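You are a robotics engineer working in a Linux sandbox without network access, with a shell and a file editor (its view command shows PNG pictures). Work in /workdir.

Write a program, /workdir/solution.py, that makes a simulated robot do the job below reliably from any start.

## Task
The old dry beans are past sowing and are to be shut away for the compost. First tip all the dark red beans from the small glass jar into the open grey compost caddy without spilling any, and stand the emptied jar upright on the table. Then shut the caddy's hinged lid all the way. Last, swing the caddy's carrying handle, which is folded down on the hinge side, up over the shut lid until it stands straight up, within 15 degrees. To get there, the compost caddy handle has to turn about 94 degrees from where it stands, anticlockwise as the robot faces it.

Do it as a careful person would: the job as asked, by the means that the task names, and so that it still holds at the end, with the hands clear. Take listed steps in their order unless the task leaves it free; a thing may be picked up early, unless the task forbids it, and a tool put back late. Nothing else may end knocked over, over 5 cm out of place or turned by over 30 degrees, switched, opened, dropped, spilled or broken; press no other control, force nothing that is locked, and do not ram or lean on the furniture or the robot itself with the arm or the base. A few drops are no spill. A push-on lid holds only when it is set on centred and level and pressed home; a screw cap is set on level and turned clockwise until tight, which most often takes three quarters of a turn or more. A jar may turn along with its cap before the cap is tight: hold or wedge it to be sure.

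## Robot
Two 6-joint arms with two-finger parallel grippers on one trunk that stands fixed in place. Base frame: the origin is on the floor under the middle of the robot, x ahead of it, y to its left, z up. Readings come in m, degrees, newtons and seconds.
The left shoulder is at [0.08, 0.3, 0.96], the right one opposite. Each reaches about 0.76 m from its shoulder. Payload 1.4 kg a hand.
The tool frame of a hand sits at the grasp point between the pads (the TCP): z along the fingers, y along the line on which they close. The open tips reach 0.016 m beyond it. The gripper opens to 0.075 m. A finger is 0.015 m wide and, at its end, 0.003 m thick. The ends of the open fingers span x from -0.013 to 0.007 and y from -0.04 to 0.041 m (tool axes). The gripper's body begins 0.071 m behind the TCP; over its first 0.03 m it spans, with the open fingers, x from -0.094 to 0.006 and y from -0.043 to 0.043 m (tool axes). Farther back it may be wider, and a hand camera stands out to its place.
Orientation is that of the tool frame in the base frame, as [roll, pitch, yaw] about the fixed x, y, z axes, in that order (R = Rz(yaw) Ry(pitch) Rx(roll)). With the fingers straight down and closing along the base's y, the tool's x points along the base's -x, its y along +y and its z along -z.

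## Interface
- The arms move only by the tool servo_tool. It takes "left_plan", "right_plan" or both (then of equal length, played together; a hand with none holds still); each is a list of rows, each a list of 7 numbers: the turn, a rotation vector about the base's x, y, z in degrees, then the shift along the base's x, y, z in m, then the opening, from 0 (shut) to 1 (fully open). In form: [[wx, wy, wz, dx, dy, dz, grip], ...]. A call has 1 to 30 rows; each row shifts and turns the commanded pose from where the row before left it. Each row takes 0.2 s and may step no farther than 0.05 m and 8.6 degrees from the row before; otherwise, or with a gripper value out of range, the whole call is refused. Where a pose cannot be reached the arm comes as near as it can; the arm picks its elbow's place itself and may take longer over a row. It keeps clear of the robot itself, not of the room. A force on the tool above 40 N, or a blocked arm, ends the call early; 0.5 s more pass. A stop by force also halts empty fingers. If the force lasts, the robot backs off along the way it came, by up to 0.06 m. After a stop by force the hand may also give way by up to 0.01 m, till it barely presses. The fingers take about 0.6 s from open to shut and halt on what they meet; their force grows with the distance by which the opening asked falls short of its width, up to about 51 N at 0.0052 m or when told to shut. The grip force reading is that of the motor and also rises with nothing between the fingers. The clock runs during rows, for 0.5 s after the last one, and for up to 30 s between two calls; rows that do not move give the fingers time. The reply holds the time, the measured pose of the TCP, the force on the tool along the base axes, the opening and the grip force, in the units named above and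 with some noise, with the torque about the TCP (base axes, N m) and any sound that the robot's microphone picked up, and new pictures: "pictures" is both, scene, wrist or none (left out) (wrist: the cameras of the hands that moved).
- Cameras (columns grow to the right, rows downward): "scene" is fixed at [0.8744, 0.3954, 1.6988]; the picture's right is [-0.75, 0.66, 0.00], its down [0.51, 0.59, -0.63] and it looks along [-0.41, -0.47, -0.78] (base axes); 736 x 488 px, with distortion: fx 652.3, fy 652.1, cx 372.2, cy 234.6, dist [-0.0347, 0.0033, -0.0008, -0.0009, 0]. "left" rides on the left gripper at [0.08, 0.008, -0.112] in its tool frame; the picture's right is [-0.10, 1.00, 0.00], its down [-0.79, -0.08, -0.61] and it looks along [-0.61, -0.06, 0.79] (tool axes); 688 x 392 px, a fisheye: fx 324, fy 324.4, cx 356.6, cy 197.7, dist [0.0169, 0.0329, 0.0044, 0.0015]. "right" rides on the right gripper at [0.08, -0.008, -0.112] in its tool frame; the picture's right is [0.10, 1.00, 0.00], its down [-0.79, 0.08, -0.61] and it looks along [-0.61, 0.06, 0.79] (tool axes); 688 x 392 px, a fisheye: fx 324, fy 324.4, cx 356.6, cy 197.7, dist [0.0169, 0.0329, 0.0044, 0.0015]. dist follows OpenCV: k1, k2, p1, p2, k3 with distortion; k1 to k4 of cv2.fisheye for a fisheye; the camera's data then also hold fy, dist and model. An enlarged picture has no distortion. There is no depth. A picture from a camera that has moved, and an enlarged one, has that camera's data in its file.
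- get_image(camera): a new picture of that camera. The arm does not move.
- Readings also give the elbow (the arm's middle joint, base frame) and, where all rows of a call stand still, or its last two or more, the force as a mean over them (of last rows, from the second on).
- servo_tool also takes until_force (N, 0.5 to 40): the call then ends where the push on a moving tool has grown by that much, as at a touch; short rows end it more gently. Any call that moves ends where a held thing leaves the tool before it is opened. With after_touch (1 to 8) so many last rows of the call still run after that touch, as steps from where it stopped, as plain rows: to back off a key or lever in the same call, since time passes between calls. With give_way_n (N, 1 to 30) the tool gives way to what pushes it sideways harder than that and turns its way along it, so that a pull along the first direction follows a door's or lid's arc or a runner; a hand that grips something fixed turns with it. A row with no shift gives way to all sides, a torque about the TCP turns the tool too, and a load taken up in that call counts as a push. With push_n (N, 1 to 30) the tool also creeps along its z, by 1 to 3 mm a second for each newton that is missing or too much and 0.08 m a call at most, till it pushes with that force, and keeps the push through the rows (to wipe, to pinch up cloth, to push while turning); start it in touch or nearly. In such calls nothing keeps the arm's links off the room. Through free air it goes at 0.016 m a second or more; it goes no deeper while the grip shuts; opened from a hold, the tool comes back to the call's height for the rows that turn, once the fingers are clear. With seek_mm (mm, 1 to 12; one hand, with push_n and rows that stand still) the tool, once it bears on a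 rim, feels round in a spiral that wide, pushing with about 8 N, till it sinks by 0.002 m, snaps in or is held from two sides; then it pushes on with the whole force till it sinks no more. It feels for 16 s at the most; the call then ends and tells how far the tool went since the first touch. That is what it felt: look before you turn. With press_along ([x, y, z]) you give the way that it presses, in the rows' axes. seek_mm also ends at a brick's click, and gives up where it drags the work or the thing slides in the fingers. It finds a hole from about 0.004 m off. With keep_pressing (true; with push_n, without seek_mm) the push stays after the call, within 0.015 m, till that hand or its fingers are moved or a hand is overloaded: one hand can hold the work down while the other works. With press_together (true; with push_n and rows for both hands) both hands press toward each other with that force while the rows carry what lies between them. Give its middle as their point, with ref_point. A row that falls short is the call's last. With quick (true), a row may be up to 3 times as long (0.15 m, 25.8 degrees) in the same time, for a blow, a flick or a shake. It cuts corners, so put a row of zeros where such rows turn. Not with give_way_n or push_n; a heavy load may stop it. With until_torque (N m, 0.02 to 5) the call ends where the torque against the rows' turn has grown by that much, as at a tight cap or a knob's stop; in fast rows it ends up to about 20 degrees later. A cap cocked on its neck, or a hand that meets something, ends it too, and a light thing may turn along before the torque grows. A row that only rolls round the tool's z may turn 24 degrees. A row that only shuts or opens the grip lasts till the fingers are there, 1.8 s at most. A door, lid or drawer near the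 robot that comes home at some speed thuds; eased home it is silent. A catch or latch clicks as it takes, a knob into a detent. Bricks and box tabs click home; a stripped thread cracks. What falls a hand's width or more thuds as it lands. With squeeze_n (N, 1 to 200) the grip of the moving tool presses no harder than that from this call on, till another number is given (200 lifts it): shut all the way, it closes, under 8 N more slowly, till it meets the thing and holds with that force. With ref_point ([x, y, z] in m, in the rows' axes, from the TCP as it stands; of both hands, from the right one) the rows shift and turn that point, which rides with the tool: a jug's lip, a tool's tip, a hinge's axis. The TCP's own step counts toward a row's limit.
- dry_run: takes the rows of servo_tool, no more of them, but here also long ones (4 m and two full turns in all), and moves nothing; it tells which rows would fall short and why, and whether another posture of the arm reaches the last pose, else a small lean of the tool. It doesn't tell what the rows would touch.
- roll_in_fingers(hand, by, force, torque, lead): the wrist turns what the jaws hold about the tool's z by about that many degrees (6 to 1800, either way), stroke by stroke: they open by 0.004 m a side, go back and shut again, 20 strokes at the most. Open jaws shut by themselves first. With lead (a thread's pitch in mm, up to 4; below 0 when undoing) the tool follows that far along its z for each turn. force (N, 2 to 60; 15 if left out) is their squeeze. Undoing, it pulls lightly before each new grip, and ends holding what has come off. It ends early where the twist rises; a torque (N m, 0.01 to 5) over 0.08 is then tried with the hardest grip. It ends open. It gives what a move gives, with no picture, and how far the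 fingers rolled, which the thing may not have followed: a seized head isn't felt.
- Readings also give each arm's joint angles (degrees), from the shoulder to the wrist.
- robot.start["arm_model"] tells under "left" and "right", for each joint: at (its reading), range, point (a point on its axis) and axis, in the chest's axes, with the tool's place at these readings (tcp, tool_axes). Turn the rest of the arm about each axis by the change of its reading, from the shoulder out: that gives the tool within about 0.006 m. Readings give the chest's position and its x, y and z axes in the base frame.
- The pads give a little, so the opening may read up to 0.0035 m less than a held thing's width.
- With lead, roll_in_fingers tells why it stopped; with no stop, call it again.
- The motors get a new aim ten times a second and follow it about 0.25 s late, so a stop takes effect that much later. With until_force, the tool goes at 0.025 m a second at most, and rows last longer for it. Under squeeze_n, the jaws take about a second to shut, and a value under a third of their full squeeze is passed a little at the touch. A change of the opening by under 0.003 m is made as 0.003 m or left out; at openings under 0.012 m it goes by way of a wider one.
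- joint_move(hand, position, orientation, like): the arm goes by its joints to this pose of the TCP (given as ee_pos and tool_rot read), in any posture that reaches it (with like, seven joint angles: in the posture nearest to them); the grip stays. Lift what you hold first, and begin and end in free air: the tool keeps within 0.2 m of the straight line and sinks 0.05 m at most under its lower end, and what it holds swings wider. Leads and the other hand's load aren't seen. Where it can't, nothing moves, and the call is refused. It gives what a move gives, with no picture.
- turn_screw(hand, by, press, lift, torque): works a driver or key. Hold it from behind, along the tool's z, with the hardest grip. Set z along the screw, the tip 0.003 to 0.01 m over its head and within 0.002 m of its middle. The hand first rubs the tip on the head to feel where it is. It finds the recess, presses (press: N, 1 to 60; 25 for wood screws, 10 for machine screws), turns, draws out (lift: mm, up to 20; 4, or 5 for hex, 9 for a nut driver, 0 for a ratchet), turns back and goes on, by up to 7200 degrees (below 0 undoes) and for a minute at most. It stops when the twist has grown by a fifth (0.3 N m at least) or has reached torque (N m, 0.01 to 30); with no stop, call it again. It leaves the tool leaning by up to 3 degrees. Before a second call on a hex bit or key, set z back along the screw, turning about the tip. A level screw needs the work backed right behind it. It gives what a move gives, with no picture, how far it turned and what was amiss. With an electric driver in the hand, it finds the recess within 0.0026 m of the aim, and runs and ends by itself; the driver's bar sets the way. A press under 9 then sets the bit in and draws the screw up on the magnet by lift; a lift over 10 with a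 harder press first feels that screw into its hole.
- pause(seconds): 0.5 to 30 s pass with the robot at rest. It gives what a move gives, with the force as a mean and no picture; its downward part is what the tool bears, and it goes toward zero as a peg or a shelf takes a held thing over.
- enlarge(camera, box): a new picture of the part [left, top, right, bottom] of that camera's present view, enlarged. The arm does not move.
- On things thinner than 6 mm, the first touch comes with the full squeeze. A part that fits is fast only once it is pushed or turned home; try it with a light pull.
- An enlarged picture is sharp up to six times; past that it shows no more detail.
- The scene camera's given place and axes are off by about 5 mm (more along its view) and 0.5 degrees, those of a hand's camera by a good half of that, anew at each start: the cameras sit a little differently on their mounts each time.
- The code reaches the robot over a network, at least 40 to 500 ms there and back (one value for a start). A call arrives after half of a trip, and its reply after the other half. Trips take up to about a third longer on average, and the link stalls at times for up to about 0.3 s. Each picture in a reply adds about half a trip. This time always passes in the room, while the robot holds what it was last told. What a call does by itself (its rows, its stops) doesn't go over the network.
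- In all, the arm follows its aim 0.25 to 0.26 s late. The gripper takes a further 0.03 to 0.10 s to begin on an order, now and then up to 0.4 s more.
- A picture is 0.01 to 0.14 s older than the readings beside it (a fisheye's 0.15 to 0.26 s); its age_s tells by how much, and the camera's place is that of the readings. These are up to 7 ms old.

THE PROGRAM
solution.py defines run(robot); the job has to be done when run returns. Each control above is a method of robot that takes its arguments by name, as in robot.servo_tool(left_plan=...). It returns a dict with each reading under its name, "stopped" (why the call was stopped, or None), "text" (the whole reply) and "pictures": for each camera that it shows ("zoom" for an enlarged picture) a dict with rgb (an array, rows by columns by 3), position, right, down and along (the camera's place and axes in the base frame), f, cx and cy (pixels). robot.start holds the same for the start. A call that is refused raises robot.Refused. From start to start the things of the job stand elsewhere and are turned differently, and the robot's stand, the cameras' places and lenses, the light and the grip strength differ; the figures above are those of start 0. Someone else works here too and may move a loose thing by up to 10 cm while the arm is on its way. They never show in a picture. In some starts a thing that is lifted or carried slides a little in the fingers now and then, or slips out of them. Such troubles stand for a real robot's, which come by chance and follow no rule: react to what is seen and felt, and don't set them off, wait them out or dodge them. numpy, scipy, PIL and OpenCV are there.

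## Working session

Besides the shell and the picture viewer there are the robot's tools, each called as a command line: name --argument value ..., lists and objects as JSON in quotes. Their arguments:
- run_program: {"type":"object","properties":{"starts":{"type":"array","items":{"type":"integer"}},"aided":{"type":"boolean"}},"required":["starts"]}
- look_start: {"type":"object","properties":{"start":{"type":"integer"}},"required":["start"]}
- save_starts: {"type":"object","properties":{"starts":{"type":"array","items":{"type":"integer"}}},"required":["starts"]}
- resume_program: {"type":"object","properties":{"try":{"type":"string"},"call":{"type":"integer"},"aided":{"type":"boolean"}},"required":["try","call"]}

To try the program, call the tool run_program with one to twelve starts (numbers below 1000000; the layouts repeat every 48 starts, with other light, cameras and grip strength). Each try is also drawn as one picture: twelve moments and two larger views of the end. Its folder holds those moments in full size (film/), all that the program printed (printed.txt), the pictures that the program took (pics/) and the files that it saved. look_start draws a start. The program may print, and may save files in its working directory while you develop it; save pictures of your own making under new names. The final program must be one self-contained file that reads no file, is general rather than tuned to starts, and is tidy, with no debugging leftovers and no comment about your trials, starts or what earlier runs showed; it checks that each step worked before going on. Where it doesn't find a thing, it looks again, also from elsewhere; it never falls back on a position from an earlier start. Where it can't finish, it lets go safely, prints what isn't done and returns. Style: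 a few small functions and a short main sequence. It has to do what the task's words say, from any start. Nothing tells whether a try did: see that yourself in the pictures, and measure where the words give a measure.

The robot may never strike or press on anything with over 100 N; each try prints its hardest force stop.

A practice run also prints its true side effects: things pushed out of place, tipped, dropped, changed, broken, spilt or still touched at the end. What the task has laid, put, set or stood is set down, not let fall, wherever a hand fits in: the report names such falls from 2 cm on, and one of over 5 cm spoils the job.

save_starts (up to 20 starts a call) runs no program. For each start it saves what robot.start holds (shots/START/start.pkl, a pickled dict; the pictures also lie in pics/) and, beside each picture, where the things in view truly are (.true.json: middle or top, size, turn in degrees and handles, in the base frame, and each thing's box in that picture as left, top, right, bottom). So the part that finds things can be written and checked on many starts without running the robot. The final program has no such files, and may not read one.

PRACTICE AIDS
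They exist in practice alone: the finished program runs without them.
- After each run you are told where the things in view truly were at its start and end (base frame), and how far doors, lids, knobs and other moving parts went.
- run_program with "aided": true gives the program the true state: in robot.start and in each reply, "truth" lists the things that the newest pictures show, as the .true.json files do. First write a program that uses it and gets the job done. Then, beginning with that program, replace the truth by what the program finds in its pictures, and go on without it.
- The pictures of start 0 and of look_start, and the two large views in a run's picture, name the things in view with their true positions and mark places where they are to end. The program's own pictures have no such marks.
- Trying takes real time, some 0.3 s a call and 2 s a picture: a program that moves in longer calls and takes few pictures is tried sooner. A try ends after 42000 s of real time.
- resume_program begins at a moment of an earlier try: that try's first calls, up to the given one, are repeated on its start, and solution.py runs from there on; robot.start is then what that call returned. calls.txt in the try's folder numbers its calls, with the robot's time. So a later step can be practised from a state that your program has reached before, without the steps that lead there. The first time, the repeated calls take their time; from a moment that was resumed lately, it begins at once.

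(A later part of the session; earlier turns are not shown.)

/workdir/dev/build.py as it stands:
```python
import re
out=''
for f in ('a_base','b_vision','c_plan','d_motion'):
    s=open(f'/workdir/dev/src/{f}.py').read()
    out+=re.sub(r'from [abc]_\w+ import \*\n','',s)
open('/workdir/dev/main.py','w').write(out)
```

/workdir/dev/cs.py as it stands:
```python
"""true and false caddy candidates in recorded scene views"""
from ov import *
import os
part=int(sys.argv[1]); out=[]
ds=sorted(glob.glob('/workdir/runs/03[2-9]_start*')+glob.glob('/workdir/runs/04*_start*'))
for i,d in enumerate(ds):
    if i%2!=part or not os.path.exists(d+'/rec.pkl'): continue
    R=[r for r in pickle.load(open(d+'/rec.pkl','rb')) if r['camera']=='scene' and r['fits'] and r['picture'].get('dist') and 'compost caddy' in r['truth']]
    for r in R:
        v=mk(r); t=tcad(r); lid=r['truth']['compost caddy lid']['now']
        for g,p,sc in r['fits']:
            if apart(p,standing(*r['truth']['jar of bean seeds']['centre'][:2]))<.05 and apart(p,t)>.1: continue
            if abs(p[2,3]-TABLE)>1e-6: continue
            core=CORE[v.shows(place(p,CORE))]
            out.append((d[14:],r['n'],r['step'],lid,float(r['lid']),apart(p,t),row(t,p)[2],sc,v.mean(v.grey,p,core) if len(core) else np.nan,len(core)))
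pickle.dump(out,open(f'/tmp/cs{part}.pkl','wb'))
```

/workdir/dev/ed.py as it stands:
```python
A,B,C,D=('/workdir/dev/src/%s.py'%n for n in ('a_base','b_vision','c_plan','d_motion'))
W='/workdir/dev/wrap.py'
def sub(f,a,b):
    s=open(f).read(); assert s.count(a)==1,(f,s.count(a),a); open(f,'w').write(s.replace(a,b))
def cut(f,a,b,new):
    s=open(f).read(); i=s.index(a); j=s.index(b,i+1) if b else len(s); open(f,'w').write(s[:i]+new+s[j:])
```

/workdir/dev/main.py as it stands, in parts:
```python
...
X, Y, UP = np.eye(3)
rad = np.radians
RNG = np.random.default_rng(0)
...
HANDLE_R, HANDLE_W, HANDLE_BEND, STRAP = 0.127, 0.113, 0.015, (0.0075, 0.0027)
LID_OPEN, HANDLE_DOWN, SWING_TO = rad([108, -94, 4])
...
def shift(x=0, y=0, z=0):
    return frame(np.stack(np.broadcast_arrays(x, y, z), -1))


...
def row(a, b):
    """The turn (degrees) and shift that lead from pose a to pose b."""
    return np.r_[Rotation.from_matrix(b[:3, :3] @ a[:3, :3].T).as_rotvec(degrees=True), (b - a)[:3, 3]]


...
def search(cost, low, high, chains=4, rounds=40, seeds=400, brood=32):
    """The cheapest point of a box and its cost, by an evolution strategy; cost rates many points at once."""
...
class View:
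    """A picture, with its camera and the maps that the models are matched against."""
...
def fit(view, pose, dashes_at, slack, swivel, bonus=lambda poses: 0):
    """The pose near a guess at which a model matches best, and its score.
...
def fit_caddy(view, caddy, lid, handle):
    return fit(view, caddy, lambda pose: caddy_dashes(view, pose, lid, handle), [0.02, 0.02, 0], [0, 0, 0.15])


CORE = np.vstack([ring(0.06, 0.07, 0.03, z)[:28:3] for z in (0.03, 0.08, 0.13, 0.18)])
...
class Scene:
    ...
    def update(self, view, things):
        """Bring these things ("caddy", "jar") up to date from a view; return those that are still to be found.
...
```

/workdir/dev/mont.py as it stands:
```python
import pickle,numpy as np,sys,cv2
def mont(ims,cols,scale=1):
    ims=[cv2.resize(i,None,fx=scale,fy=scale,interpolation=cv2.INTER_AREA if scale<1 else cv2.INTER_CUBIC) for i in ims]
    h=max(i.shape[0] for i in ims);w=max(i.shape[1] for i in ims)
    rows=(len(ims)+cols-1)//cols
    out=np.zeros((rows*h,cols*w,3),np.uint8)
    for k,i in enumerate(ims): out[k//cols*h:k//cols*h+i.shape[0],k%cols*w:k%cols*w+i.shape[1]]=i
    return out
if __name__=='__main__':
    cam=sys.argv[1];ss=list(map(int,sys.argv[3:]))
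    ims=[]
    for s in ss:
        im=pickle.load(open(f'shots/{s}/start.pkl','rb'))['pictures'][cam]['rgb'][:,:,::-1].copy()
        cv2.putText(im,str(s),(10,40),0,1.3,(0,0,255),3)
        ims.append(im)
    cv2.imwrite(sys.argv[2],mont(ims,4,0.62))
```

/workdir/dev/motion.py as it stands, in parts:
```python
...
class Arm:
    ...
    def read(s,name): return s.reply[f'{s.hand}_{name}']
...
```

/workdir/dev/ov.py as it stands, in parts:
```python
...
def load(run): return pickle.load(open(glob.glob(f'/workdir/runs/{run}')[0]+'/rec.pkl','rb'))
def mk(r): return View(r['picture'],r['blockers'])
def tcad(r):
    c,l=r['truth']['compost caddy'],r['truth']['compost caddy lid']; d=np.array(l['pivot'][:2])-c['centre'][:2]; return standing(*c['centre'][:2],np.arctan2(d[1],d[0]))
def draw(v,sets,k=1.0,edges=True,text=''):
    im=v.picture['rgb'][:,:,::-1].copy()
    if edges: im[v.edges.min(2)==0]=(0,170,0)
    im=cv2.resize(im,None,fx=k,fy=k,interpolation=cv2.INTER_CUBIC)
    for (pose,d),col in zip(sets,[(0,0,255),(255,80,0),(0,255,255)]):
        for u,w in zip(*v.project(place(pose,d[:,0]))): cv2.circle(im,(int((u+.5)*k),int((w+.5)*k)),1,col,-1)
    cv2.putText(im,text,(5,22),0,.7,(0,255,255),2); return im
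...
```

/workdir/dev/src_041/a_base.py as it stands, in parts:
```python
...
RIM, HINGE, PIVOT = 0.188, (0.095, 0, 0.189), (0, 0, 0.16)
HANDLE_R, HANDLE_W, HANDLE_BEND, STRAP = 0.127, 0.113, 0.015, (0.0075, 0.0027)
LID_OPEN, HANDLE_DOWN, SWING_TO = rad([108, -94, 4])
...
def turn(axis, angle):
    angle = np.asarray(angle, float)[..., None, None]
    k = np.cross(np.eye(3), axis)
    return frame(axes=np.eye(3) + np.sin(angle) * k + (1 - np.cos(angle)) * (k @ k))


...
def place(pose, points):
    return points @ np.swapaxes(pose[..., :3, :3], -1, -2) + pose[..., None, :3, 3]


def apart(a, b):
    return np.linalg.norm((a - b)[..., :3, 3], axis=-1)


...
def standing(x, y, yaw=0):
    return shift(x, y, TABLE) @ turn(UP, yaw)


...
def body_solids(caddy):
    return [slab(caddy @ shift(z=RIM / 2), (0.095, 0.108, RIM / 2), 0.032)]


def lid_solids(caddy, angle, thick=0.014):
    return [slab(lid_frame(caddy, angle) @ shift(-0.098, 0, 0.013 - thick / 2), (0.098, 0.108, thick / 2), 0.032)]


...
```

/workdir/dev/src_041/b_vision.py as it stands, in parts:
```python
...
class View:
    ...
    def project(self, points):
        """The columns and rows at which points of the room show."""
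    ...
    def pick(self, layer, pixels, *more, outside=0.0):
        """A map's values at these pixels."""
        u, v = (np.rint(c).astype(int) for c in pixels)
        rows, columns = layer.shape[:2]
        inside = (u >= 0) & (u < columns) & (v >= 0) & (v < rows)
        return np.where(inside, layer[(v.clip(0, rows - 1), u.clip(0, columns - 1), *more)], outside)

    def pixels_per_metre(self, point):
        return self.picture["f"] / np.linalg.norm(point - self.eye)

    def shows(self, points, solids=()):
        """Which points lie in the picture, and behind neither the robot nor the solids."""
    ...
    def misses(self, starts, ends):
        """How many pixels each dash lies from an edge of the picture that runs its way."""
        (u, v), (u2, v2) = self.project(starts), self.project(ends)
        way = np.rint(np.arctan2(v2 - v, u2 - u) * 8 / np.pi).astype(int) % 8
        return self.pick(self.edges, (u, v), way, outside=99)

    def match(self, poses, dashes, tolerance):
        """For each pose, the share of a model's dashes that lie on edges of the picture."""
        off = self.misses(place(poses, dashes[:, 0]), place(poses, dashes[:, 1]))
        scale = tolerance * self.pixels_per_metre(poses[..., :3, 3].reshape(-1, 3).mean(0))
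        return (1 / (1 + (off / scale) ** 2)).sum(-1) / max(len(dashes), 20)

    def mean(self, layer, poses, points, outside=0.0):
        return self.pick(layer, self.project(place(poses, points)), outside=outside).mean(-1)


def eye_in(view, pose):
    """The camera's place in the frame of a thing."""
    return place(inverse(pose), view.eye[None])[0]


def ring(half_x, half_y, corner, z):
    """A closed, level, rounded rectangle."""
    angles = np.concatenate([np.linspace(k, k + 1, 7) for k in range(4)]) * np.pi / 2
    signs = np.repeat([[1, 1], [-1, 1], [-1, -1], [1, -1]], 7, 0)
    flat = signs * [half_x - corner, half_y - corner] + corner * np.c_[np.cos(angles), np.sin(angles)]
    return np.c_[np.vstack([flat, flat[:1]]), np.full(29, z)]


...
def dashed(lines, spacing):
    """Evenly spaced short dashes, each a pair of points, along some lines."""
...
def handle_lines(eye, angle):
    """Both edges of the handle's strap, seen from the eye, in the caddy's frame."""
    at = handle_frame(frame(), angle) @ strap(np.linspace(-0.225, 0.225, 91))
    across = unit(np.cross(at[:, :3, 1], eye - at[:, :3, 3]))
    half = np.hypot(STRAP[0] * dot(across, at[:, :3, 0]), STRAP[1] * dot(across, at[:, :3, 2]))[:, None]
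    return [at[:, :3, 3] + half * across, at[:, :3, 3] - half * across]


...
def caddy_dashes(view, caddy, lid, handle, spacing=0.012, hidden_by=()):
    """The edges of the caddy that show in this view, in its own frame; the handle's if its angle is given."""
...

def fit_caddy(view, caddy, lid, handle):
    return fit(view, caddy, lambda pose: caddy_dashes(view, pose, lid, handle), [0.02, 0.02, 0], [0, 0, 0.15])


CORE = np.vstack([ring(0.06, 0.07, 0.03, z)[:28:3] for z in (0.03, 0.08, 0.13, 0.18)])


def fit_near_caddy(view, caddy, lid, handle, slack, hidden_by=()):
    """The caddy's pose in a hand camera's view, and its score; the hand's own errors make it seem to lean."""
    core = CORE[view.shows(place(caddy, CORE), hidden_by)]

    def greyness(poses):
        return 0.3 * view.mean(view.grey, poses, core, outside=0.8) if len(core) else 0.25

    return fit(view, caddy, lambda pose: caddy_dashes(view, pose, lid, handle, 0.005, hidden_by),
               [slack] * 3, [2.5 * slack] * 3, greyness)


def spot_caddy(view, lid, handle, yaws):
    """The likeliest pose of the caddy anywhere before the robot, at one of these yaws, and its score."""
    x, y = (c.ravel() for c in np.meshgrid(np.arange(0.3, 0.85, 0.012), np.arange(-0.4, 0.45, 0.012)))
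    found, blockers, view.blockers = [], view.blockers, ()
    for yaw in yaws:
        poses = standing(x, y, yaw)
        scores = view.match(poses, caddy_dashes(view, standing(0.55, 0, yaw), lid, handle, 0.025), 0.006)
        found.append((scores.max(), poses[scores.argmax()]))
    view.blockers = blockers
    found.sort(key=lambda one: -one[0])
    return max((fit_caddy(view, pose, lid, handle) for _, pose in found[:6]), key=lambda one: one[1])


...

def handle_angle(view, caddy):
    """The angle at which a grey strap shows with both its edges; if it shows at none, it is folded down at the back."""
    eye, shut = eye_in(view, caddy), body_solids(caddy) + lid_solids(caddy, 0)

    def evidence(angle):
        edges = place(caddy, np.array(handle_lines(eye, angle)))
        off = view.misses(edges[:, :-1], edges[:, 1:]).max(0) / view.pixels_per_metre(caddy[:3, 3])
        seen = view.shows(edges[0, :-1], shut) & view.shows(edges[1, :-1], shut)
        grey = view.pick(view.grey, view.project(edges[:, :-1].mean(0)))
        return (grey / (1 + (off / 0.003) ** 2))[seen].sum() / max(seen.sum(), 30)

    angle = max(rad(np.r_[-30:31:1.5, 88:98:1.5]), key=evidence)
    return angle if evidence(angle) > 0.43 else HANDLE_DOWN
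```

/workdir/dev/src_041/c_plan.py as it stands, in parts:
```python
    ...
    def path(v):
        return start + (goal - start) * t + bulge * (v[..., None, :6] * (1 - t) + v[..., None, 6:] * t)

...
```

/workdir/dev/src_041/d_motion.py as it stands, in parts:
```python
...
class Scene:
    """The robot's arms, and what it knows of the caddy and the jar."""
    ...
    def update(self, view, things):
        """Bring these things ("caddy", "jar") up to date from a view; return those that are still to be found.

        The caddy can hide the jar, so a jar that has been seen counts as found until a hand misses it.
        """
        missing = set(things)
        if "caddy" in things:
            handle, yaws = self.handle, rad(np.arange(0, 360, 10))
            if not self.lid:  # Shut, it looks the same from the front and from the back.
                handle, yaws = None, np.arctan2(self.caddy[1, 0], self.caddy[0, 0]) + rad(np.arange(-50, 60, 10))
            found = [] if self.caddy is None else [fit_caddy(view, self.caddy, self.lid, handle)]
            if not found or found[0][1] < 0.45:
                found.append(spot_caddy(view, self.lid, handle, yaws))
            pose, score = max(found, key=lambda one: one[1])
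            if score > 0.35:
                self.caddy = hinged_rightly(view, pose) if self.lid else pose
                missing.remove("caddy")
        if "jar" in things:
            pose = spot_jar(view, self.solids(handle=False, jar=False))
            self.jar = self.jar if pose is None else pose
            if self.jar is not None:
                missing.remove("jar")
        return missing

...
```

```bash
cd /workdir/dev; sed -i "s/r\['picture'\].get('dist') and/r['picture'].get('dist') is not None and/" cs.py
export OMP_NUM_THREADS=1; (python cs.py 0 & python cs.py 1; wait); cat > cs2.py <<'E'
import pickle,numpy as np
np.set_printoptions(precision=2,suppress=True,linewidth=200)
o=pickle.load(open('/tmp/cs0.pkl','rb'))+pickle.load(open('/tmp/cs1.pkl','rb'))
a=np.array([r[3:] for r in o],float)
for nm,sel in(('open',(a[:,0]>90)&(a[:,1]>1)),('shut',(a[:,0]<10)&(a[:,1]==0))):
    tr=sel&(a[:,2]<.04)&(abs(a[:,3])<6); fa=sel&(a[:,2]>.08)
    for n2,s in(('true',tr),('false',fa)):
        print(nm,n2,s.sum()); print(np.nanpercentile(a[s][:,4:],[0,1,5,50,95,99,100],axis=0).T)
for r in o:
    if r[5]>.08 and r[7]>.38: print(r[:3],np.array(r[3:]))
E
python cs2.py
```

```text
open true 984
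[[ 0.3   0.36  0.41  0.54  0.62  0.66  0.71]
 [ 0.6   0.76  0.85  1.    1.    1.    1.  ]
 [ 8.   10.   24.15 40.   40.   40.   40.  ]]
open false 144
[[ 0.    0.    0.11  0.2   0.35  0.48  0.49]
 [ 0.    0.    0.02  0.14  0.77  0.96  1.  ]
 [ 0.    0.   10.45 40.   40.   40.   40.  ]]
shut true 680
[[ 0.34  0.36  0.38  0.44  0.54  0.57  0.6 ]
 [ 0.82  0.86  0.96  1.    1.    1.    1.  ]
 [14.   23.79 33.   40.   40.   40.   40.  ]]
shut false 277
[[ 0.06  0.12  0.16  0.24  0.45  0.46  0.53]
 [ 0.    0.    0.02  0.12  0.71  0.95  0.96]
 [ 2.    7.   14.   40.   40.   40.   40.  ]]
('032_start164', 97, 'press_lid') [  2.6    0.     0.44 -39.54   0.39   0.07  14.  ]
('036_start164', 61, 'empty_jar') [108.     1.88   0.12 -91.81   0.49   0.4   40.  ]
('036_start164', 62, 'empty_jar') [108.     1.88   0.12 -91.81   0.47   0.4   40.  ]
('036_start164', 63, 'empty_jar') [108.     1.88   0.12 -91.81   0.48   0.4   40.  ]
('036_start164', 64, 'empty_jar') [108.     1.88   0.12 -91.81   0.49   0.39  40.  ]
('036_start164', 65, 'empty_jar') [108.     1.88   0.12 -91.81   0.47   0.4   40.  ]
('036_start164', 66, 'empty_jar') [108.     1.88   0.12 -91.81   0.47   0.38  40.  ]
('040_start308', 117, 'raise_handle') [-0.    0.    0.29 42.13  0.45  0.25 12.  ]
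('041_start313', 59, 'press_lid') [ 2.5   0.    0.53 58.83  0.45  0.05 40.  ]
('041_start313', 64, 'press_lid') [ 2.5   0.    0.53 59.02  0.52  0.03 14.  ]
('041_start313', 65, 'press_lid') [ 2.5   0.    0.53 59.01  0.53  0.04 14.  ]
('041_start313', 68, 'press_lid') [ 2.5   0.    0.53 58.38  0.38  0.   11.  ]
('041_start313', 74, 'press_lid') [  2.5    0.     0.55 -30.82   0.42   0.05  40.  ]
('041_start313', 95, 'raise_handle') [ -0.     0.     0.54 -30.4    0.42   0.05  40.  ]
('041_start313', 101, 'raise_handle') [-0.    0.    0.53 59.47  0.45  0.05 40.  ]
('041_start313', 103, 'raise_handle') [-0.    0.    0.53 59.37  0.45  0.05 40.  ]
('041_start313', 107, 'raise_handle') [-0.    0.    0.53 59.43  0.44  0.05 40.  ]
('041_start313', 107, 'raise_handle') [-0.    0.    0.53 59.38  0.45  0.05 40.  ]
('041_start313', 112, 'raise_handle') [-0.    0.    0.53 59.34  0.45  0.05 40.  ]
('041_start313', 116, 'raise_handle') [-0.    0.    0.53 59.34  0.46  0.05 40.  ]
('041_start313', 121, 'raise_handle') [-0.    0.    0.53 59.45  0.45  0.05 40.  ]
('041_start313', 121, 'raise_handle') [-0.    0.    0.53 59.44  0.45  0.05 40.  ]
('041_start313', 124, 'raise_handle') [-0.    0.    0.53 59.38  0.45  0.05 40.  ]
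('041_start313', 128, 'raise_handle') [-0.    0.    0.53 59.42  0.45  0.05 40.  ]
('041_start313', 128, 'raise_handle') [-0.    0.    0.53 59.48  0.45  0.05 40.  ]
('041_start313', 131, 'raise_handle') [-0.    0.    0.53 59.42  0.45  0.05 40.  ]
('041_start313', 131, 'raise_handle') [-0.    0.    0.53 59.51  0.44  0.05 40.  ]
('041_start313', 135, 'raise_handle') [-0.    0.    0.53 59.46  0.44  0.05 40.  ]
('041_start313', 135, 'raise_handle') [-0.    0.    0.53 59.45  0.45  0.05 40.  ]
('041_start313', 139, 'raise_handle') [-0.    0.    0.53 59.37  0.45  0.05 40.  ]
('041_start313', 139, 'raise_handle') [-0.    0.    0.53 59.34  0.45  0.05 40.  ]
('033_start135', 63, 'press_lid') [  2.5    0.     0.29 -17.73   0.41   0.13  23.  ]
```

```bash
cd /workdir/dev; grep -n "update 6[0-9]\|HITCH\|sight_caddy" ../runs/036_start164/log.txt | cut -c1-200 | head -20; cat > hv.py <<'E'
"""handle evidence in recorded zoom views"""
from ov import *
import os
part=int(sys.argv[1]); out=[]
ds=sorted(glob.glob('/workdir/runs/03[2-9]_start*')+glob.glob('/workdir/runs/04*_start*'))
for i,d in enumerate(ds):
    if i%2!=part or not os.path.exists(d+'/rec.pkl'): continue
    for r in pickle.load(open(d+'/rec.pkl','rb')):
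        if r['camera']=='scene' and r['step']=='raise_handle' and r['picture'].get('dist') is None and r['fits'] and 'compost caddy' in r['truth']:
            if apart(r['caddy'],tcad(r))<.05: out.append((d[14:],r))
pickle.dump(out,open(f'/tmp/hv{part}.pkl','wb'))
E
(python hv.py 0 & python hv.py 1; wait); cat > hv2.py <<'E'
from ov import *
H=pickle.load(open('/tmp/hv0.pkl','rb'))+pickle.load(open('/tmp/hv1.pkl','rb')); print(len(H))
A=np.r_[-30:31:1.5,88:98:1.5]
for name,r in H:
    view=mk(r); caddy=r['fits'][-1][1]; t=r['truth']['compost caddy handle']['now']
    eye, shut = eye_in(view, caddy), body_solids(caddy) + lid_solids(caddy, 0)
    def ev(angle):
        edges = place(caddy, np.array(handle_lines(eye, angle)))
        off = view.misses(edges[:, :-1], edges[:, 1:]).max(0) / view.pixels_per_metre(caddy[:3, 3])
        seen = view.shows(edges[0, :-1], shut) & view.shows(edges[1, :-1], shut)
        grey = view.pick(view.grey, view.project(edges[:, :-1].mean(0)))
        return (grey / (1 + (off / 0.003) ** 2))[seen].sum() / max(seen.sum(), 30),seen.sum(),grey[seen].mean() if seen.any() else 0
    E=np.array([ev(rad(a)) for a in A]); k=E[:,0].argmax()
    print(name,r['n'],'true',t,'best',A[k],(E[k]*[100,1,100]).round(),'far',(100*E[abs(A-t)>12,0].max()).round())
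E
python hv2.py > /tmp/hv.txt; sort -t'[' -k2 -n /tmp/hv.txt | head -30; wc -l /tmp/hv.txt
```

```text
58:124.1 HITCH empty_jar the right arm stopped in row 14 (right hand): the held thing left the tool; the commanded pose is now the measured one
62:127.1 update 61 ['caddy', 'jar'] missing [] caddy [1 2 0 1] jar [-5 74  9] scores [0.5, 0.49]
65:127.1 HITCH empty_jar neither arm reaches there
68:127.1 update 62 ['caddy', 'jar'] missing [] caddy [1 1 0 1] jar [-7 73  9] scores [0.49, 0.47]
71:127.1 HITCH empty_jar neither arm reaches there
74:127.1 update 63 ['caddy', 'jar'] missing [] caddy [1 2 0 1] jar [-5 74  9] scores [0.5, 0.48]
77:127.1 HITCH empty_jar neither arm reaches there
80:127.1 update 64 ['caddy', 'jar'] missing [] caddy [1 2 0 1] jar [-7 73  9] scores [0.5, 0.49]
83:127.1 HITCH empty_jar neither arm reaches there
86:127.1 update 65 ['caddy', 'jar'] missing [] caddy [1 1 0 1] jar [-7 73  9] scores [0.49, 0.47]
89:127.1 HITCH empty_jar neither arm reaches there
92:127.1 update 66 ['caddy', 'jar'] missing [] caddy [1 2 0 1] jar [-5 74  9] scores [0.49, 0.47]
95:127.1 HITCH empty_jar neither arm reaches there
123
041_start312 126 true 0.0 best 0.0 [43. 85. 82.] far 15.0
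041_start313 96 true 2.8 best 3.0 [43. 70. 65.] far 32.0
032_start169 88 true 1.4 best 0.0 [44. 55. 82.] far 21.0
040_start308 125 true 1.3 best -1.5 [47. 84. 77.] far 17.0
041_start315 95 true -0.3 best 0.0 [50. 85. 90.] far 12.0
033_start145 100 true 1.1 best 1.5 [51. 84. 96.] far 12.0
040_start300 133 true 2.6 best 1.5 [51. 85. 98.] far 19.0
035_start1030 123 true -0.3 best 1.5 [ 52.  84. 100.] far 11.0
038_start291 117 true -3.2 best -1.5 [52. 84. 73.] far 18.0
041_start312 120 true -0.0 best 0.0 [52. 77. 91.] far 16.0
041_start319 103 true -0.9 best 1.5 [ 52.  85. 100.] far 3.0
041_start319 97 true -1.0 best 0.0 [ 52.  63. 100.] far 4.0
033_start126 123 true 1.4 best 1.5 [53. 85. 94.] far 11.0
038_start291 111 true -3.2 best -3.0 [53. 80. 77.] far 19.0
040_start304 97 true 0.8 best 0.0 [53. 85. 67.] far 26.0
040_start303 154 true 1.1 best 0.0 [ 54.  85. 100.] far 9.0
041_start314 97 true 0.6 best 1.5 [54. 83. 88.] far 19.0
041_start316 95 true 0.0 best 0.0 [54. 84. 99.] far 17.0
033_start145 93 true 1.0 best 1.5 [55. 78. 99.] far 10.0
041_start314 91 true 0.4 best 0.0 [55. 67. 84.] far 19.0
038_start290 134 true 3.2 best 3.0 [ 57.  71. 100.] far 13.0
032_start169 94 true 1.4 best 0.0 [58. 85. 85.] far 12.0
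032_start91 162 true -1.1 best -1.5 [ 58.  84. 100.] far 11.0
033_start115 91 true -3.6 best -3.0 [58. 72. 94.] far 12.0
033_start139 98 true 0.2 best 1.5 [ 59.  84. 100.] far 9.0
040_start304 91 true 0.8 best -1.5 [59. 69. 88.] far 7.0
032_start94 91 true -0.9 best -1.5 [60. 79. 74.] far 18.0
033_start107 115 true -0.9 best 0.0 [ 60.  81. 100.] far 18.0
041_start321 88 true 3.8 best 4.5 [60. 84. 94.] far 15.0
124 /tmp/hv.txt
```

```bash
cd /workdir/dev; cat > vv.py <<'E'
from ov import *
H=pickle.load(open('/tmp/hv0.pkl','rb'))+pickle.load(open('/tmp/hv1.pkl','rb')); ims=[]
for name,r in H:
    if (name,r['n']) in [('041_start312',126),('041_start313',96),('032_start169',88),('040_start308',125)]:
        v=mk(r); c=r['fits'][-1][1]; d=dashed(handle_lines(eye_in(v,c),rad(r['truth']['compost caddy handle']['now'])),.006)
        a=draw(v,[(c,d)],1,text=name); g=cv2.cvtColor((v.grey*255).astype(np.uint8),cv2.COLOR_GRAY2BGR)
        ims+= [cv2.resize(x,(540,360)) for x in (v.picture['rgb'][...,::-1].copy(),a,g)]
cv2.imwrite('/tmp/v.png',mont(ims,3))
E
python vv.py
```

```text
(no output)
```

View /tmp/v.png

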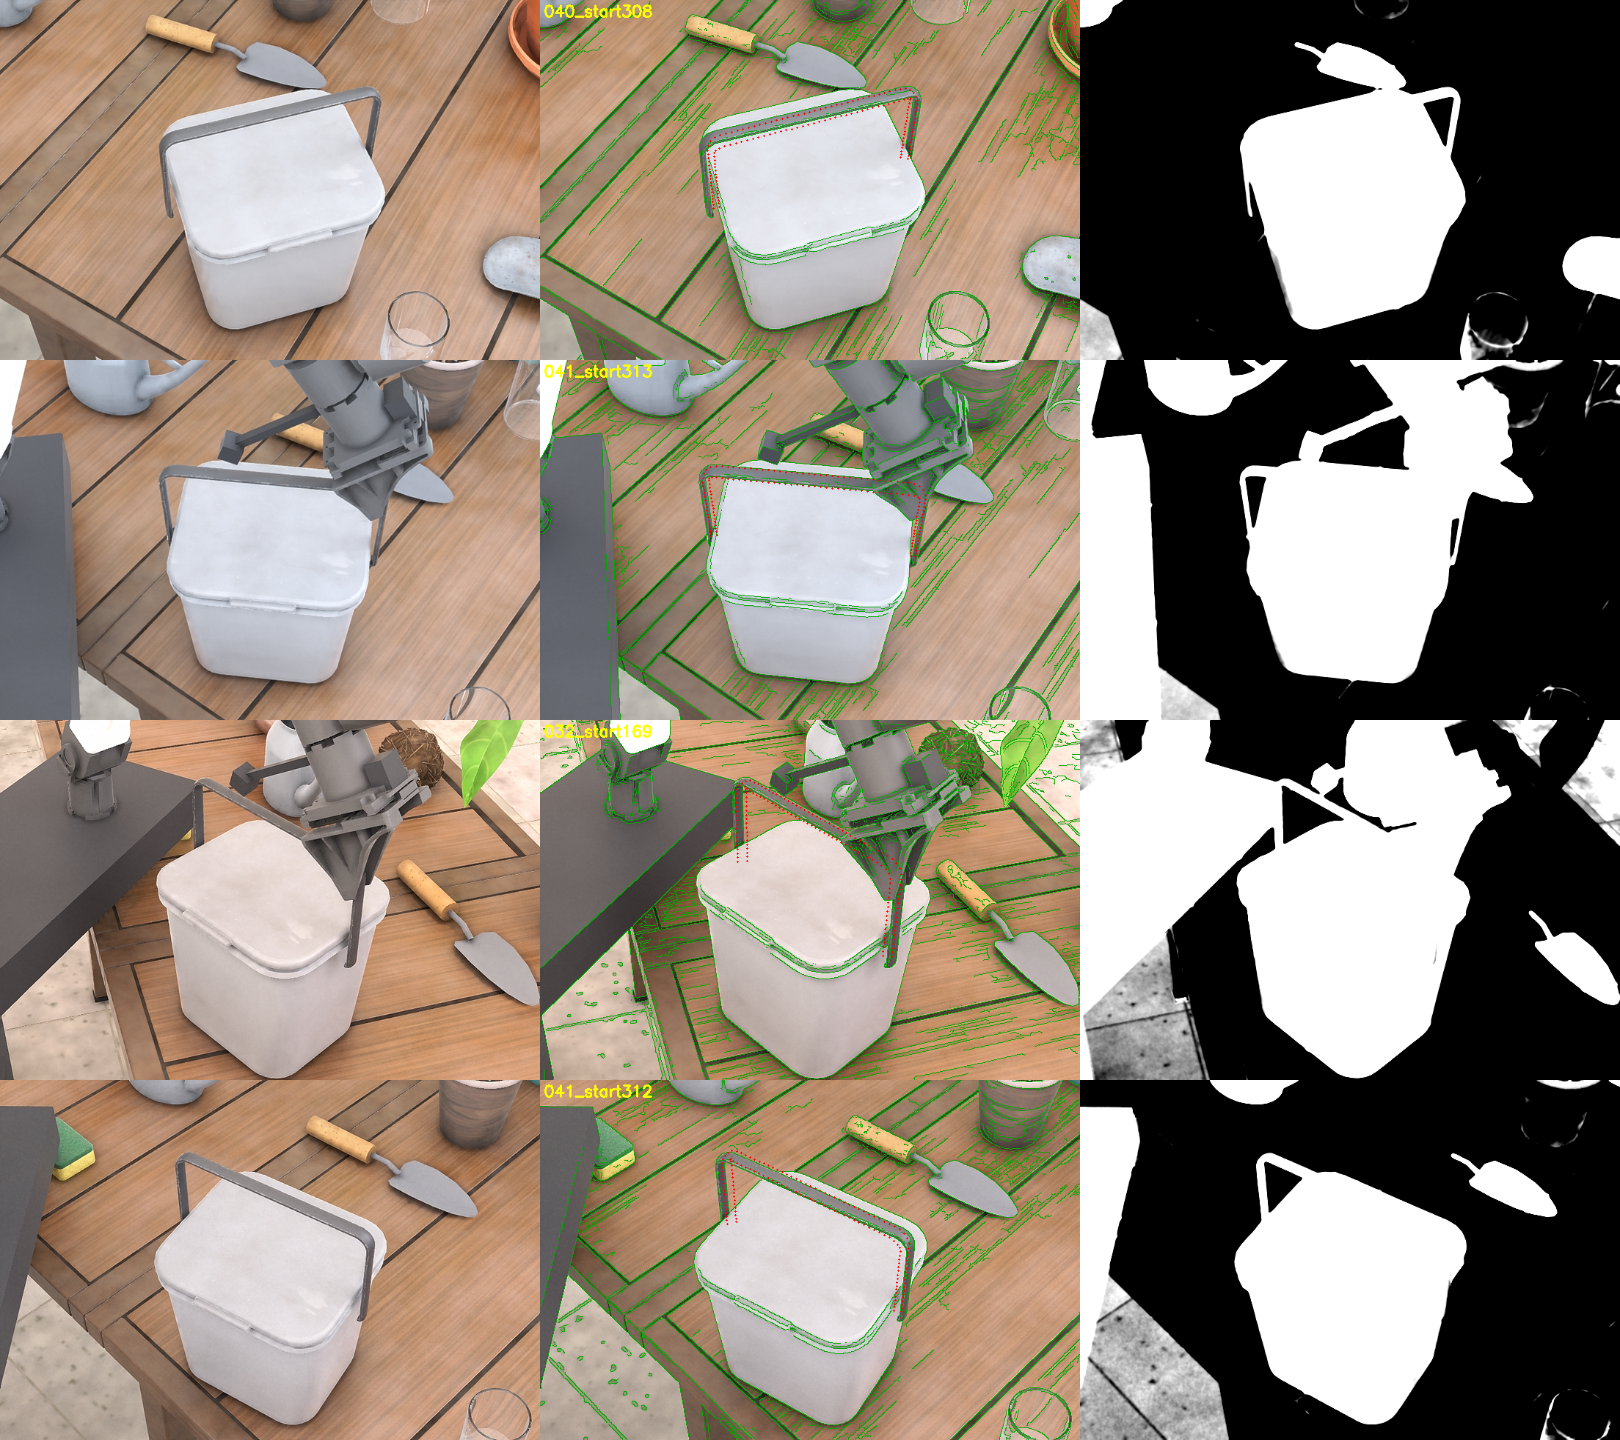

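```bash
cd /workdir/dev; cat > hv3.py <<'E'
from ov import *
import main as M
H=pickle.load(open('/tmp/hv0.pkl','rb'))+pickle.load(open('/tmp/hv1.pkl','rb'))
print({(tuple(r['truth']['compost caddy'].get('size',())),tuple(r['truth']['compost caddy handle'].get('size',()))) for _,r in H})
res=[]
for name,r in H[1::2]:
    view=mk(r); caddy=r['fits'][-1][1]; t=rad(r['truth']['compost caddy handle']['now'])
    eye, shut = eye_in(view, caddy), body_solids(caddy) + lid_solids(caddy, 0)
    e0=place(caddy,np.array(handle_lines(eye,t))); seen = view.shows(e0[0, :-1], shut) & view.shows(e0[1, :-1], shut)
    L=np.array(handle_lines(eye,t))
    def cost(v):
        P=L[None]*np.stack([1+0*v[:,0],1+v[:,0]/.113,1+0*v[:,0]],-1)[:,None,None]
        P=P+np.stack([v[:,1],v[:,2],v[:,3]],-1)[:,None,None]
        e=place(caddy,P); off=view.misses(e[:,:,:-1],e[:,:,1:]).max(1)/view.pixels_per_metre(caddy[:3,3])
        return -(1/(1+(off/.002)**2))[:,seen].mean(1)+.01*((v/.01)**2).sum(-1)
    v,c=search(cost,[-.01]*4,[.01]*4); res.append(np.r_[v*1e3,-c*100,-cost(np.zeros((1,4)))*100]); 
    if res[-1][-1]<45: print(name,res[-1])
print(np.percentile(res,[5,25,50,75,95],axis=0))
E
python hv3.py
```

```text
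{((0.216, 0.19, 0.188), ())}
032_start91 [ 4.1  2.9 -1.   0.6 87.3 33.1]
033_start107 [ 4.1 -3.9  2.   2.  86.7 24.7]
033_start126 [ 4.2 -1.9 -1.5  1.3 77.2 40.3]
033_start136 [ 1.8 -1.  -0.1  6.  73.4 39.1]
033_start145 [ 0.1 -0.   5.  -7.3 69.6 27.8]
033_start176 [ 3.1  0.7 -1.6 -3.6 82.8 43.9]
035_start1030 [ 6.2 -1.4 -0.5 -3.9 82.1 25.5]
038_start290 [ 8.4  2.2 -0.8 -5.2 66.9 44.2]
040_start308 [ 7.1  2.8  1.3  2.1 72.5 23.4]
041_start311 [ 8.5  2.   0.8 -0.3 65.7 38.1]
041_start319 [-6.9 -1.4 -3.2 -7.9 39.2 34. ]
032_start122 [ 2.7 -1.5 -0.5 -1.  83.7 38.3]
032_start169 [ 5.5 -1.5 -1.1  3.6 83.5 25.1]
032_start94 [-0.3 -3.8 -3.   6.6 85.6 44.2]
040_start309 [ 2.  -2.   6.  -2.5 58.2 27. ]
040_start347 [ 2.7 -0.4 -1.  -4.7 84.2 40.1]
041_start312 [ 8.  -0.3  1.4  0.3 65.6 40.6]
[[-0.7 -3.8 -3.  -5.6 64.5 25.5]
 [ 1.3 -1.5 -1.6 -3.1 73.4 44.2]
 [ 2.7 -0.2 -0.5 -0.2 80.9 53.3]
 [ 4.1  1.1  1.3  1.6 83.7 58.8]
 [ 7.1  2.8  3.2  5.9 87.3 64.9]]
```

```bash
cd /workdir/dev; cat > hv4.py <<'E'
from ov import *
import os
res=[]; NEG=[]
for d in sorted(glob.glob('/workdir/runs/03[8]_start*')+glob.glob('/workdir/runs/04*_start*')+glob.glob('/workdir/runs/03[23]_start*')):
    if not os.path.exists(d+'/rec.pkl'): continue
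    R=pickle.load(open(d+'/rec.pkl','rb'))
    neg=[r for r in R if r['camera']=='scene' and r['step']=='raise_handle' and r['picture'].get('dist') is not None and r['fits'] and r['truth']['compost caddy handle']['now']<-80 and apart(max(r['fits'],key=lambda f:f[2])[1],tcad(r))<.05]
    NEG+=[(d[14:],r) for r in neg[:2]]
    for r in [r for r in R if r['camera']!='scene' and r['step']=='raise_handle' and r['fits']][:1]:
        view=mk(r); caddy=r['fits'][-1][1]; t=rad(r['truth']['compost caddy handle']['now'])
        eye, shut = eye_in(view, caddy), body_solids(caddy) + lid_solids(caddy, 0)
        e0=place(caddy,np.array(handle_lines(eye,t))); seen = view.shows(e0[0, :-1], shut) & view.shows(e0[1, :-1], shut)
        L=np.array(handle_lines(eye,t)); y=L[0,:-1,1]
        if min((seen&(y>.112)).sum(),(seen&(y<-.112)).sum())<4: continue
        def cost(v):
            P=L[None]*np.stack([1+0*v[:,0],1+v[:,0]/.113,1+0*v[:,0]],-1)[:,None,None]
            P=P+np.stack([v[:,1],v[:,2],v[:,3]],-1)[:,None,None]
            e=place(caddy,P); off=view.misses(e[:,:,:-1],e[:,:,1:]).max(1)/view.pixels_per_metre(caddy[:3,3]+.16*UP)
            return -(1/(1+(off/.002)**2))[:,seen].mean(1)+.01*((v/.01)**2).sum(-1)
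        v,c=search(cost,[-.01]*4,[.01]*4); res.append(np.r_[v*1e3,-c*100,-cost(np.zeros((1,4)))*100])
print(len(res)); print(np.percentile(res,[5,25,50,75,95],axis=0)); pickle.dump(NEG,open('/tmp/neg.pkl','wb')); print(len(NEG))
E
python hv4.py
```

```text
0Traceback (most recent call last):
  File "/workdir/dev/hv4.py", line 21, in <module>
    print(len(res)); print(np.percentile(res,[5,25,50,75,95],axis=0)); pickle.dump(NEG,open('/tmp/neg.pkl','wb')); print(len(NEG))
                           ~~~~~~~~~~~~~^^^^^^^^^^^^^^^^^^^^^^^^^^^^
    return _quantile_unchecked(
        a, q, axis, out, overwrite_input, method, keepdims, weights)
    return _ureduce(a,
                    func=_quantile_ureduce_func,
    ...<5 lines>...
                    overwrite_input=overwrite_input,
                    method=method)
    r = func(a, **kwargs)
    result = _quantile(arr,
                       quantiles=q,
    ...<2 lines>...
                       out=out,
                       weights=wgt)
    slices_having_nans = np.isnan(arr[-1, ...])
                                  ~~~^^^^^^^^^
IndexError: index -1 is out of bounds for axis 0 with size 0
```

```bash
cd /workdir/dev; sed -i 's/^print(len(res)).*/pickle.dump(NEG,open("\/tmp\/neg.pkl","wb")); print(len(NEG))/' hv4.py; python hv4.py; cat > hv5.py <<'E'
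from ov import *
import main as M
H=pickle.load(open('/tmp/hv0.pkl','rb'))+pickle.load(open('/tmp/hv1.pkl','rb')); NEG=pickle.load(open('/tmp/neg.pkl','rb'))
def fake(r):
    v=mk(r); c=max(r['fits'],key=lambda f:f[2])[1]; ce=c[:3,3]+.18*UP; u,w=v.project(ce); h=.2*v.pixels_per_metre(ce); k=244/h
    A=np.array([[k,0,368-k*u],[0,k,244-k*w]]); p=dict(r['picture']); p['rgb']=cv2.warpAffine(p['rgb'],A,(736,488),flags=cv2.INTER_CUBIC,borderMode=cv2.BORDER_REPLICATE)
    p.update(f=p['f']*k,fy=p['fy']*k,cx=p['cx']*k+A[0,2],cy=p['cy']*k+A[1,2]); v=View(p,r['blockers']); return v,fit_caddy(v,c,0,None)[0]
A=np.r_[-30:31:1.5,88:98:1.5]
def curve(view,caddy,W,tol,side):
    M.HANDLE_W=W
    eye, shut = eye_in(view, caddy), body_solids(caddy) + lid_solids(caddy, 0)
    def ev(angle):
        L=np.array(handle_lines(eye, angle)); edges = place(caddy,L)
        seen = view.shows(edges[0, :-1], shut) & view.shows(edges[1, :-1], shut); o=[]
        for y in side:
            edges=place(caddy@shift(0,y),L)
            off = view.misses(edges[:, :-1], edges[:, 1:]).max(0) / view.pixels_per_metre(caddy[:3, 3])
            grey = view.pick(view.grey, view.project(edges[:, :-1].mean(0)))
            o.append((grey / (1 + (off / tol) ** 2))[seen].sum() / max(seen.sum(), 30))
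        return max(o)
    return np.array([ev(rad(a)) for a in A])
V=[(.113,.003,[0]),(.1157,.003,[0]),(.1157,.003,[-.003,0,.003]),(.117,.003,[0])]
part=int(sys.argv[1]); out=[]
for name,r in H[part::2]:
    v=mk(r); out.append((1,name,r['truth']['compost caddy handle']['now'],[curve(v,r['fits'][-1][1],*x) for x in V]))
for name,r in NEG[part::2]:
    v,c=fake(r); out.append((0,name,-94,[curve(v,c,*x) for x in V]))
pickle.dump(out,open(f'/tmp/hw{part}.pkl','wb'))
E
export OMP_NUM_THREADS=1; (python hv5.py 0 & python hv5.py 1; wait); cat > hv6.py <<'E'
import pickle,numpy as np
np.set_printoptions(precision=2,suppress=True,linewidth=200)
o=pickle.load(open('/tmp/hw0.pkl','rb'))+pickle.load(open('/tmp/hw1.pkl','rb')); A=np.r_[-30:31:1.5,88:98:1.5]
for k in range(len(o[0][3])):
    P=[(c[k].max(),A[c[k].argmax()]-t) for s,n,t,c in o if s]; N=[c[k].max() for s,n,t,c in o if not s]; N2=[c[k][A<50].max() for s,n,t,c in o if not s]
    print(k,'pos',np.percentile([p[0] for p in P],[0,2,10,50]),'err',np.percentile([p[1] for p in P],[0,5,50,95,100]),'neg',np.percentile(N,[50,90,98,100]),np.percentile(N2,[50,90,98,100]),len(P),len(N))
E
python hv6.py
```

```text
118
0 pos [0.43 0.46 0.53 0.67] err [-2.8  -1.37  0.2   1.59  2.4 ] neg [0.12 0.31 0.44 0.47] [0.12 0.31 0.44 0.47] 123 118
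1 pos [0.46 0.51 0.58 0.72] err [-2.3  -1.28  0.2   1.6   2.4 ] neg [0.11 0.31 0.45 0.49] [0.11 0.31 0.45 0.49] 123 118
2 pos [0.51 0.57 0.63 0.75] err [-2.3  -1.28  0.2   1.6   2.4 ] neg [0.14 0.34 0.45 0.49] [0.13 0.34 0.45 0.49] 123 118
3 pos [0.48 0.51 0.59 0.71] err [-2.3  -1.3   0.2   1.69  2.4 ] neg [0.11 0.3  0.44 0.49] [0.11 0.3  0.44 0.49] 123 118
```

```bash
cd /workdir/dev; cat > vv.py <<'E'
from ov import *
import sys; sys.argv=['',0]
src=open('hv5.py').read().split('V=[')[0]; exec(src)
o=pickle.load(open('/tmp/hw0.pkl','rb'))+pickle.load(open('/tmp/hw1.pkl','rb'))
neg=sorted([(c[2].max(),n,A[c[2].argmax()]) for s,n,t,c in o if not s],reverse=True); seen=set(); ims=[]
for e,n,a in neg:
    if n in seen: continue
    seen.add(n); r=[r for nn,r in NEG if nn==n][0]; v,c=fake(r)
    ims.append(cv2.resize(draw(v,[(c,dashed(handle_lines(eye_in(v,c),rad(a)),.006))],1,edges=False,text='%s %.2f %d'%(n,e,a)),(540,360)))
    if len(ims)==6: break
cv2.imwrite('/tmp/v.png',mont(ims,3))
E
python vv.py
```

```text
(no output)
```

View /tmp/v.png

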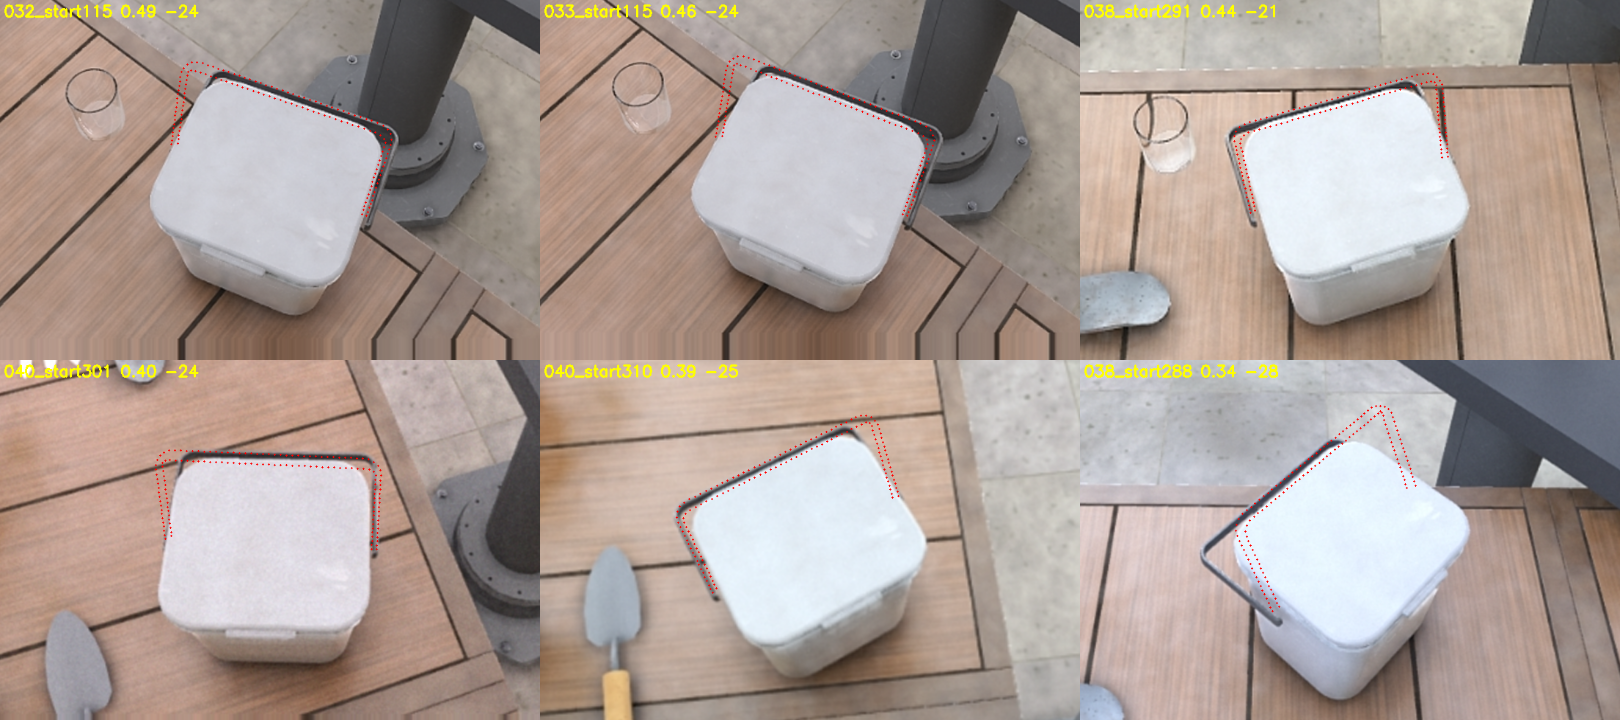

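```bash
cd /workdir/dev; python - <<'E'
from ed import *
sub(A,'HANDLE_R, HANDLE_W, HANDLE_BEND, STRAP = 0.127, 0.113,','HANDLE_R, HANDLE_W, HANDLE_BEND, STRAP = 0.127, 0.115,')
cut(B,'def fit_caddy(','def fit_near_caddy(','''CORE = np.vstack([ring(0.06, 0.07, 0.03, z)[:28:3] for z in (0.03, 0.08, 0.13, 0.18)])


def grey_enough(view, poses):
    """Up to 1, as far as the picture is grey where the caddy would be; the table's planks have edges like its own."""
    return np.minimum(view.mean(view.grey, poses, CORE, outside=0.5) / 0.7, 1)


def fit_caddy(view, caddy, lid, handle):
    pose, score = fit(view, caddy, lambda pose: caddy_dashes(view, pose, lid, handle), [0.02, 0.02, 0], [0, 0, 0.15])
    return pose, score * grey_enough(view, pose)


''')
cut(B,'def spot_caddy(','BEANS = ','''def spot_caddy(view, lid, handle, middle, reach):
    """The likeliest pose of the caddy within a reach (x, y, degrees of yaw) of the middle one, and its score."""
    x, y = (c.ravel() for c in np.meshgrid(*(np.arange(-half, half, 0.012) for half in reach[:2])))
    found, blockers, view.blockers = [], view.blockers, ()
    for yaw in rad(np.arange(-reach[2], reach[2], 10)):
        turned = middle @ turn(UP, yaw)
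        poses = shift(x, y) @ turned
        scores = view.match(poses, caddy_dashes(view, turned, lid, handle, 0.025), 0.006) * grey_enough(view, poses)
        found.append((scores.max(), poses[scores.argmax()]))
    view.blockers = blockers
    found.sort(key=lambda one: -one[0])
    return max((fit_caddy(view, pose, lid, handle) for _, pose in found[:6]), key=lambda one: one[1])


''')
sub(D,'''            handle, yaws = self.handle, rad(np.arange(0, 360, 10))
            if not self.lid:  # Shut, it looks the same from the front and from the back.
                handle, yaws = None, np.arctan2(self.caddy[1, 0], self.caddy[0, 0]) + rad(np.arange(-50, 60, 10))
''','''            handle, middle, reach = self.handle, standing(0.575, 0.025), (0.28, 0.43, 180)
            if not self.lid:  # Shut, it shows less clearly, and looks the same from the front and from the back.
                handle, middle, reach = None, self.caddy, (0.13, 0.13, 55)
''')
sub(D,'spot_caddy(view, self.lid, handle, yaws)','spot_caddy(view, self.lid, handle, middle, reach)')
s=open(B).read(); i=s.index('def handle_angle(')
open(B,'w').write(s[:i]+'''def handle_angle(view, caddy):
    """The angle at which a grey strap shows with both its edges; if it shows at none, it is folded down at the back."""
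    eye, shut = eye_in(view, caddy), body_solids(caddy) + lid_solids(caddy, 0)
    near, scale = caddy @ shift(y=np.array([-0.003, 0, 0.003])), 0.003 * view.pixels_per_metre(caddy[:3, 3])

    def evidence(angle):
        edges = place(near[:, None], np.array(handle_lines(eye, angle)))
        off = view.misses(edges[:, :, :-1], edges[:, :, 1:]).max(1) / scale
        seen = view.shows(edges[1, 0, :-1], shut) & view.shows(edges[1, 1, :-1], shut)
        grey = view.pick(view.grey, view.project(edges[:, :, :-1].mean(1)))
        return (grey / (1 + off**2))[:, seen].sum(1).max() / max(seen.sum(), 30)

    angle = max(np.r_[HANDLE_DOWN, rad(np.r_[-30:31:1.5, 88:98:1.5])], key=evidence)
    return angle if evidence(angle) > 0.4 else HANDLE_DOWN
''')
E
python build.py; cat > hv7.py <<'E'
from ov import *
src=open('hv5.py').read().split('A=np.r_[-30')[0]; exec(src)
part=int(sys.argv[1]); e=[]
for name,r in H[part::2]:
    v=mk(r); a=np.degrees(handle_angle(v,fit_caddy(v,r['caddy'],0,None)[0])); e.append(a-r['truth']['compost caddy handle']['now'])
print('pos',np.percentile(e,[0,5,50,95,100]))
for name,r in NEG[part::2]:
    v,c=fake(r); a=np.degrees(handle_angle(v,c))
    if a>-90: print(name,r['n'],a)
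E
cat > cs3.py <<'E'
"""fresh search for the caddy in saved starts and recorded views"""
from ov import *
import os,time
part=int(sys.argv[1]); out=[]
class R0: pass
ds=sorted(glob.glob('/workdir/runs/03[2-9]_start*')+glob.glob('/workdir/runs/04*_start*'))
for i,d in enumerate(ds):
    if i%2!=part or not os.path.exists(d+'/rec.pkl'): continue
    R=[r for r in pickle.load(open(d+'/rec.pkl','rb')) if r['camera']=='scene' and r['fits'] and r['picture'].get('dist') is not None and 'compost caddy' in r['truth']]
    if not R: continue
    shut=[r for r in R if not r['lid'] and r['truth']['compost caddy lid']['now']<10]
    for r in ([R[0]] if R[0]['n']==0 else [])+shut[:2]+shut[-2:-1]:
        v=mk(r); t=tcad(r); s=Scene.__new__(Scene); s.arms=[]; s.jar=None; s.lid,s.handle=r['lid'],HANDLE_DOWN
        s.caddy=None if r['lid'] else shift(*RNG.uniform(-.07,.07,2))@t@turn(UP,RNG.uniform(-.5,.5))
        t0=time.time(); m=s.update(v,['caddy']); e=row(t,s.caddy) if s.caddy is not None else np.zeros(6)
        out.append(1)
        if m or np.linalg.norm(e[3:])>.03 or abs(e[2])>6: print(d[14:],r['n'],r['step'],m,e[3:]*1e3,round(e[2]),flush=True)
print(len(out))
E
export OMP_NUM_THREADS=1; (python hv7.py 0 & python hv7.py 1; wait);  (python cs3.py 0 & python cs3.py 1; wait)
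```

```text
pos [-2.2 -1.3  0.2  1.6  1.8]
pos [-2.3 -1.3  0.1  1.   1.7]
041_start319 66 press_lid {'caddy'} [-35.3 -47.7   0. ] -18
135
138
```

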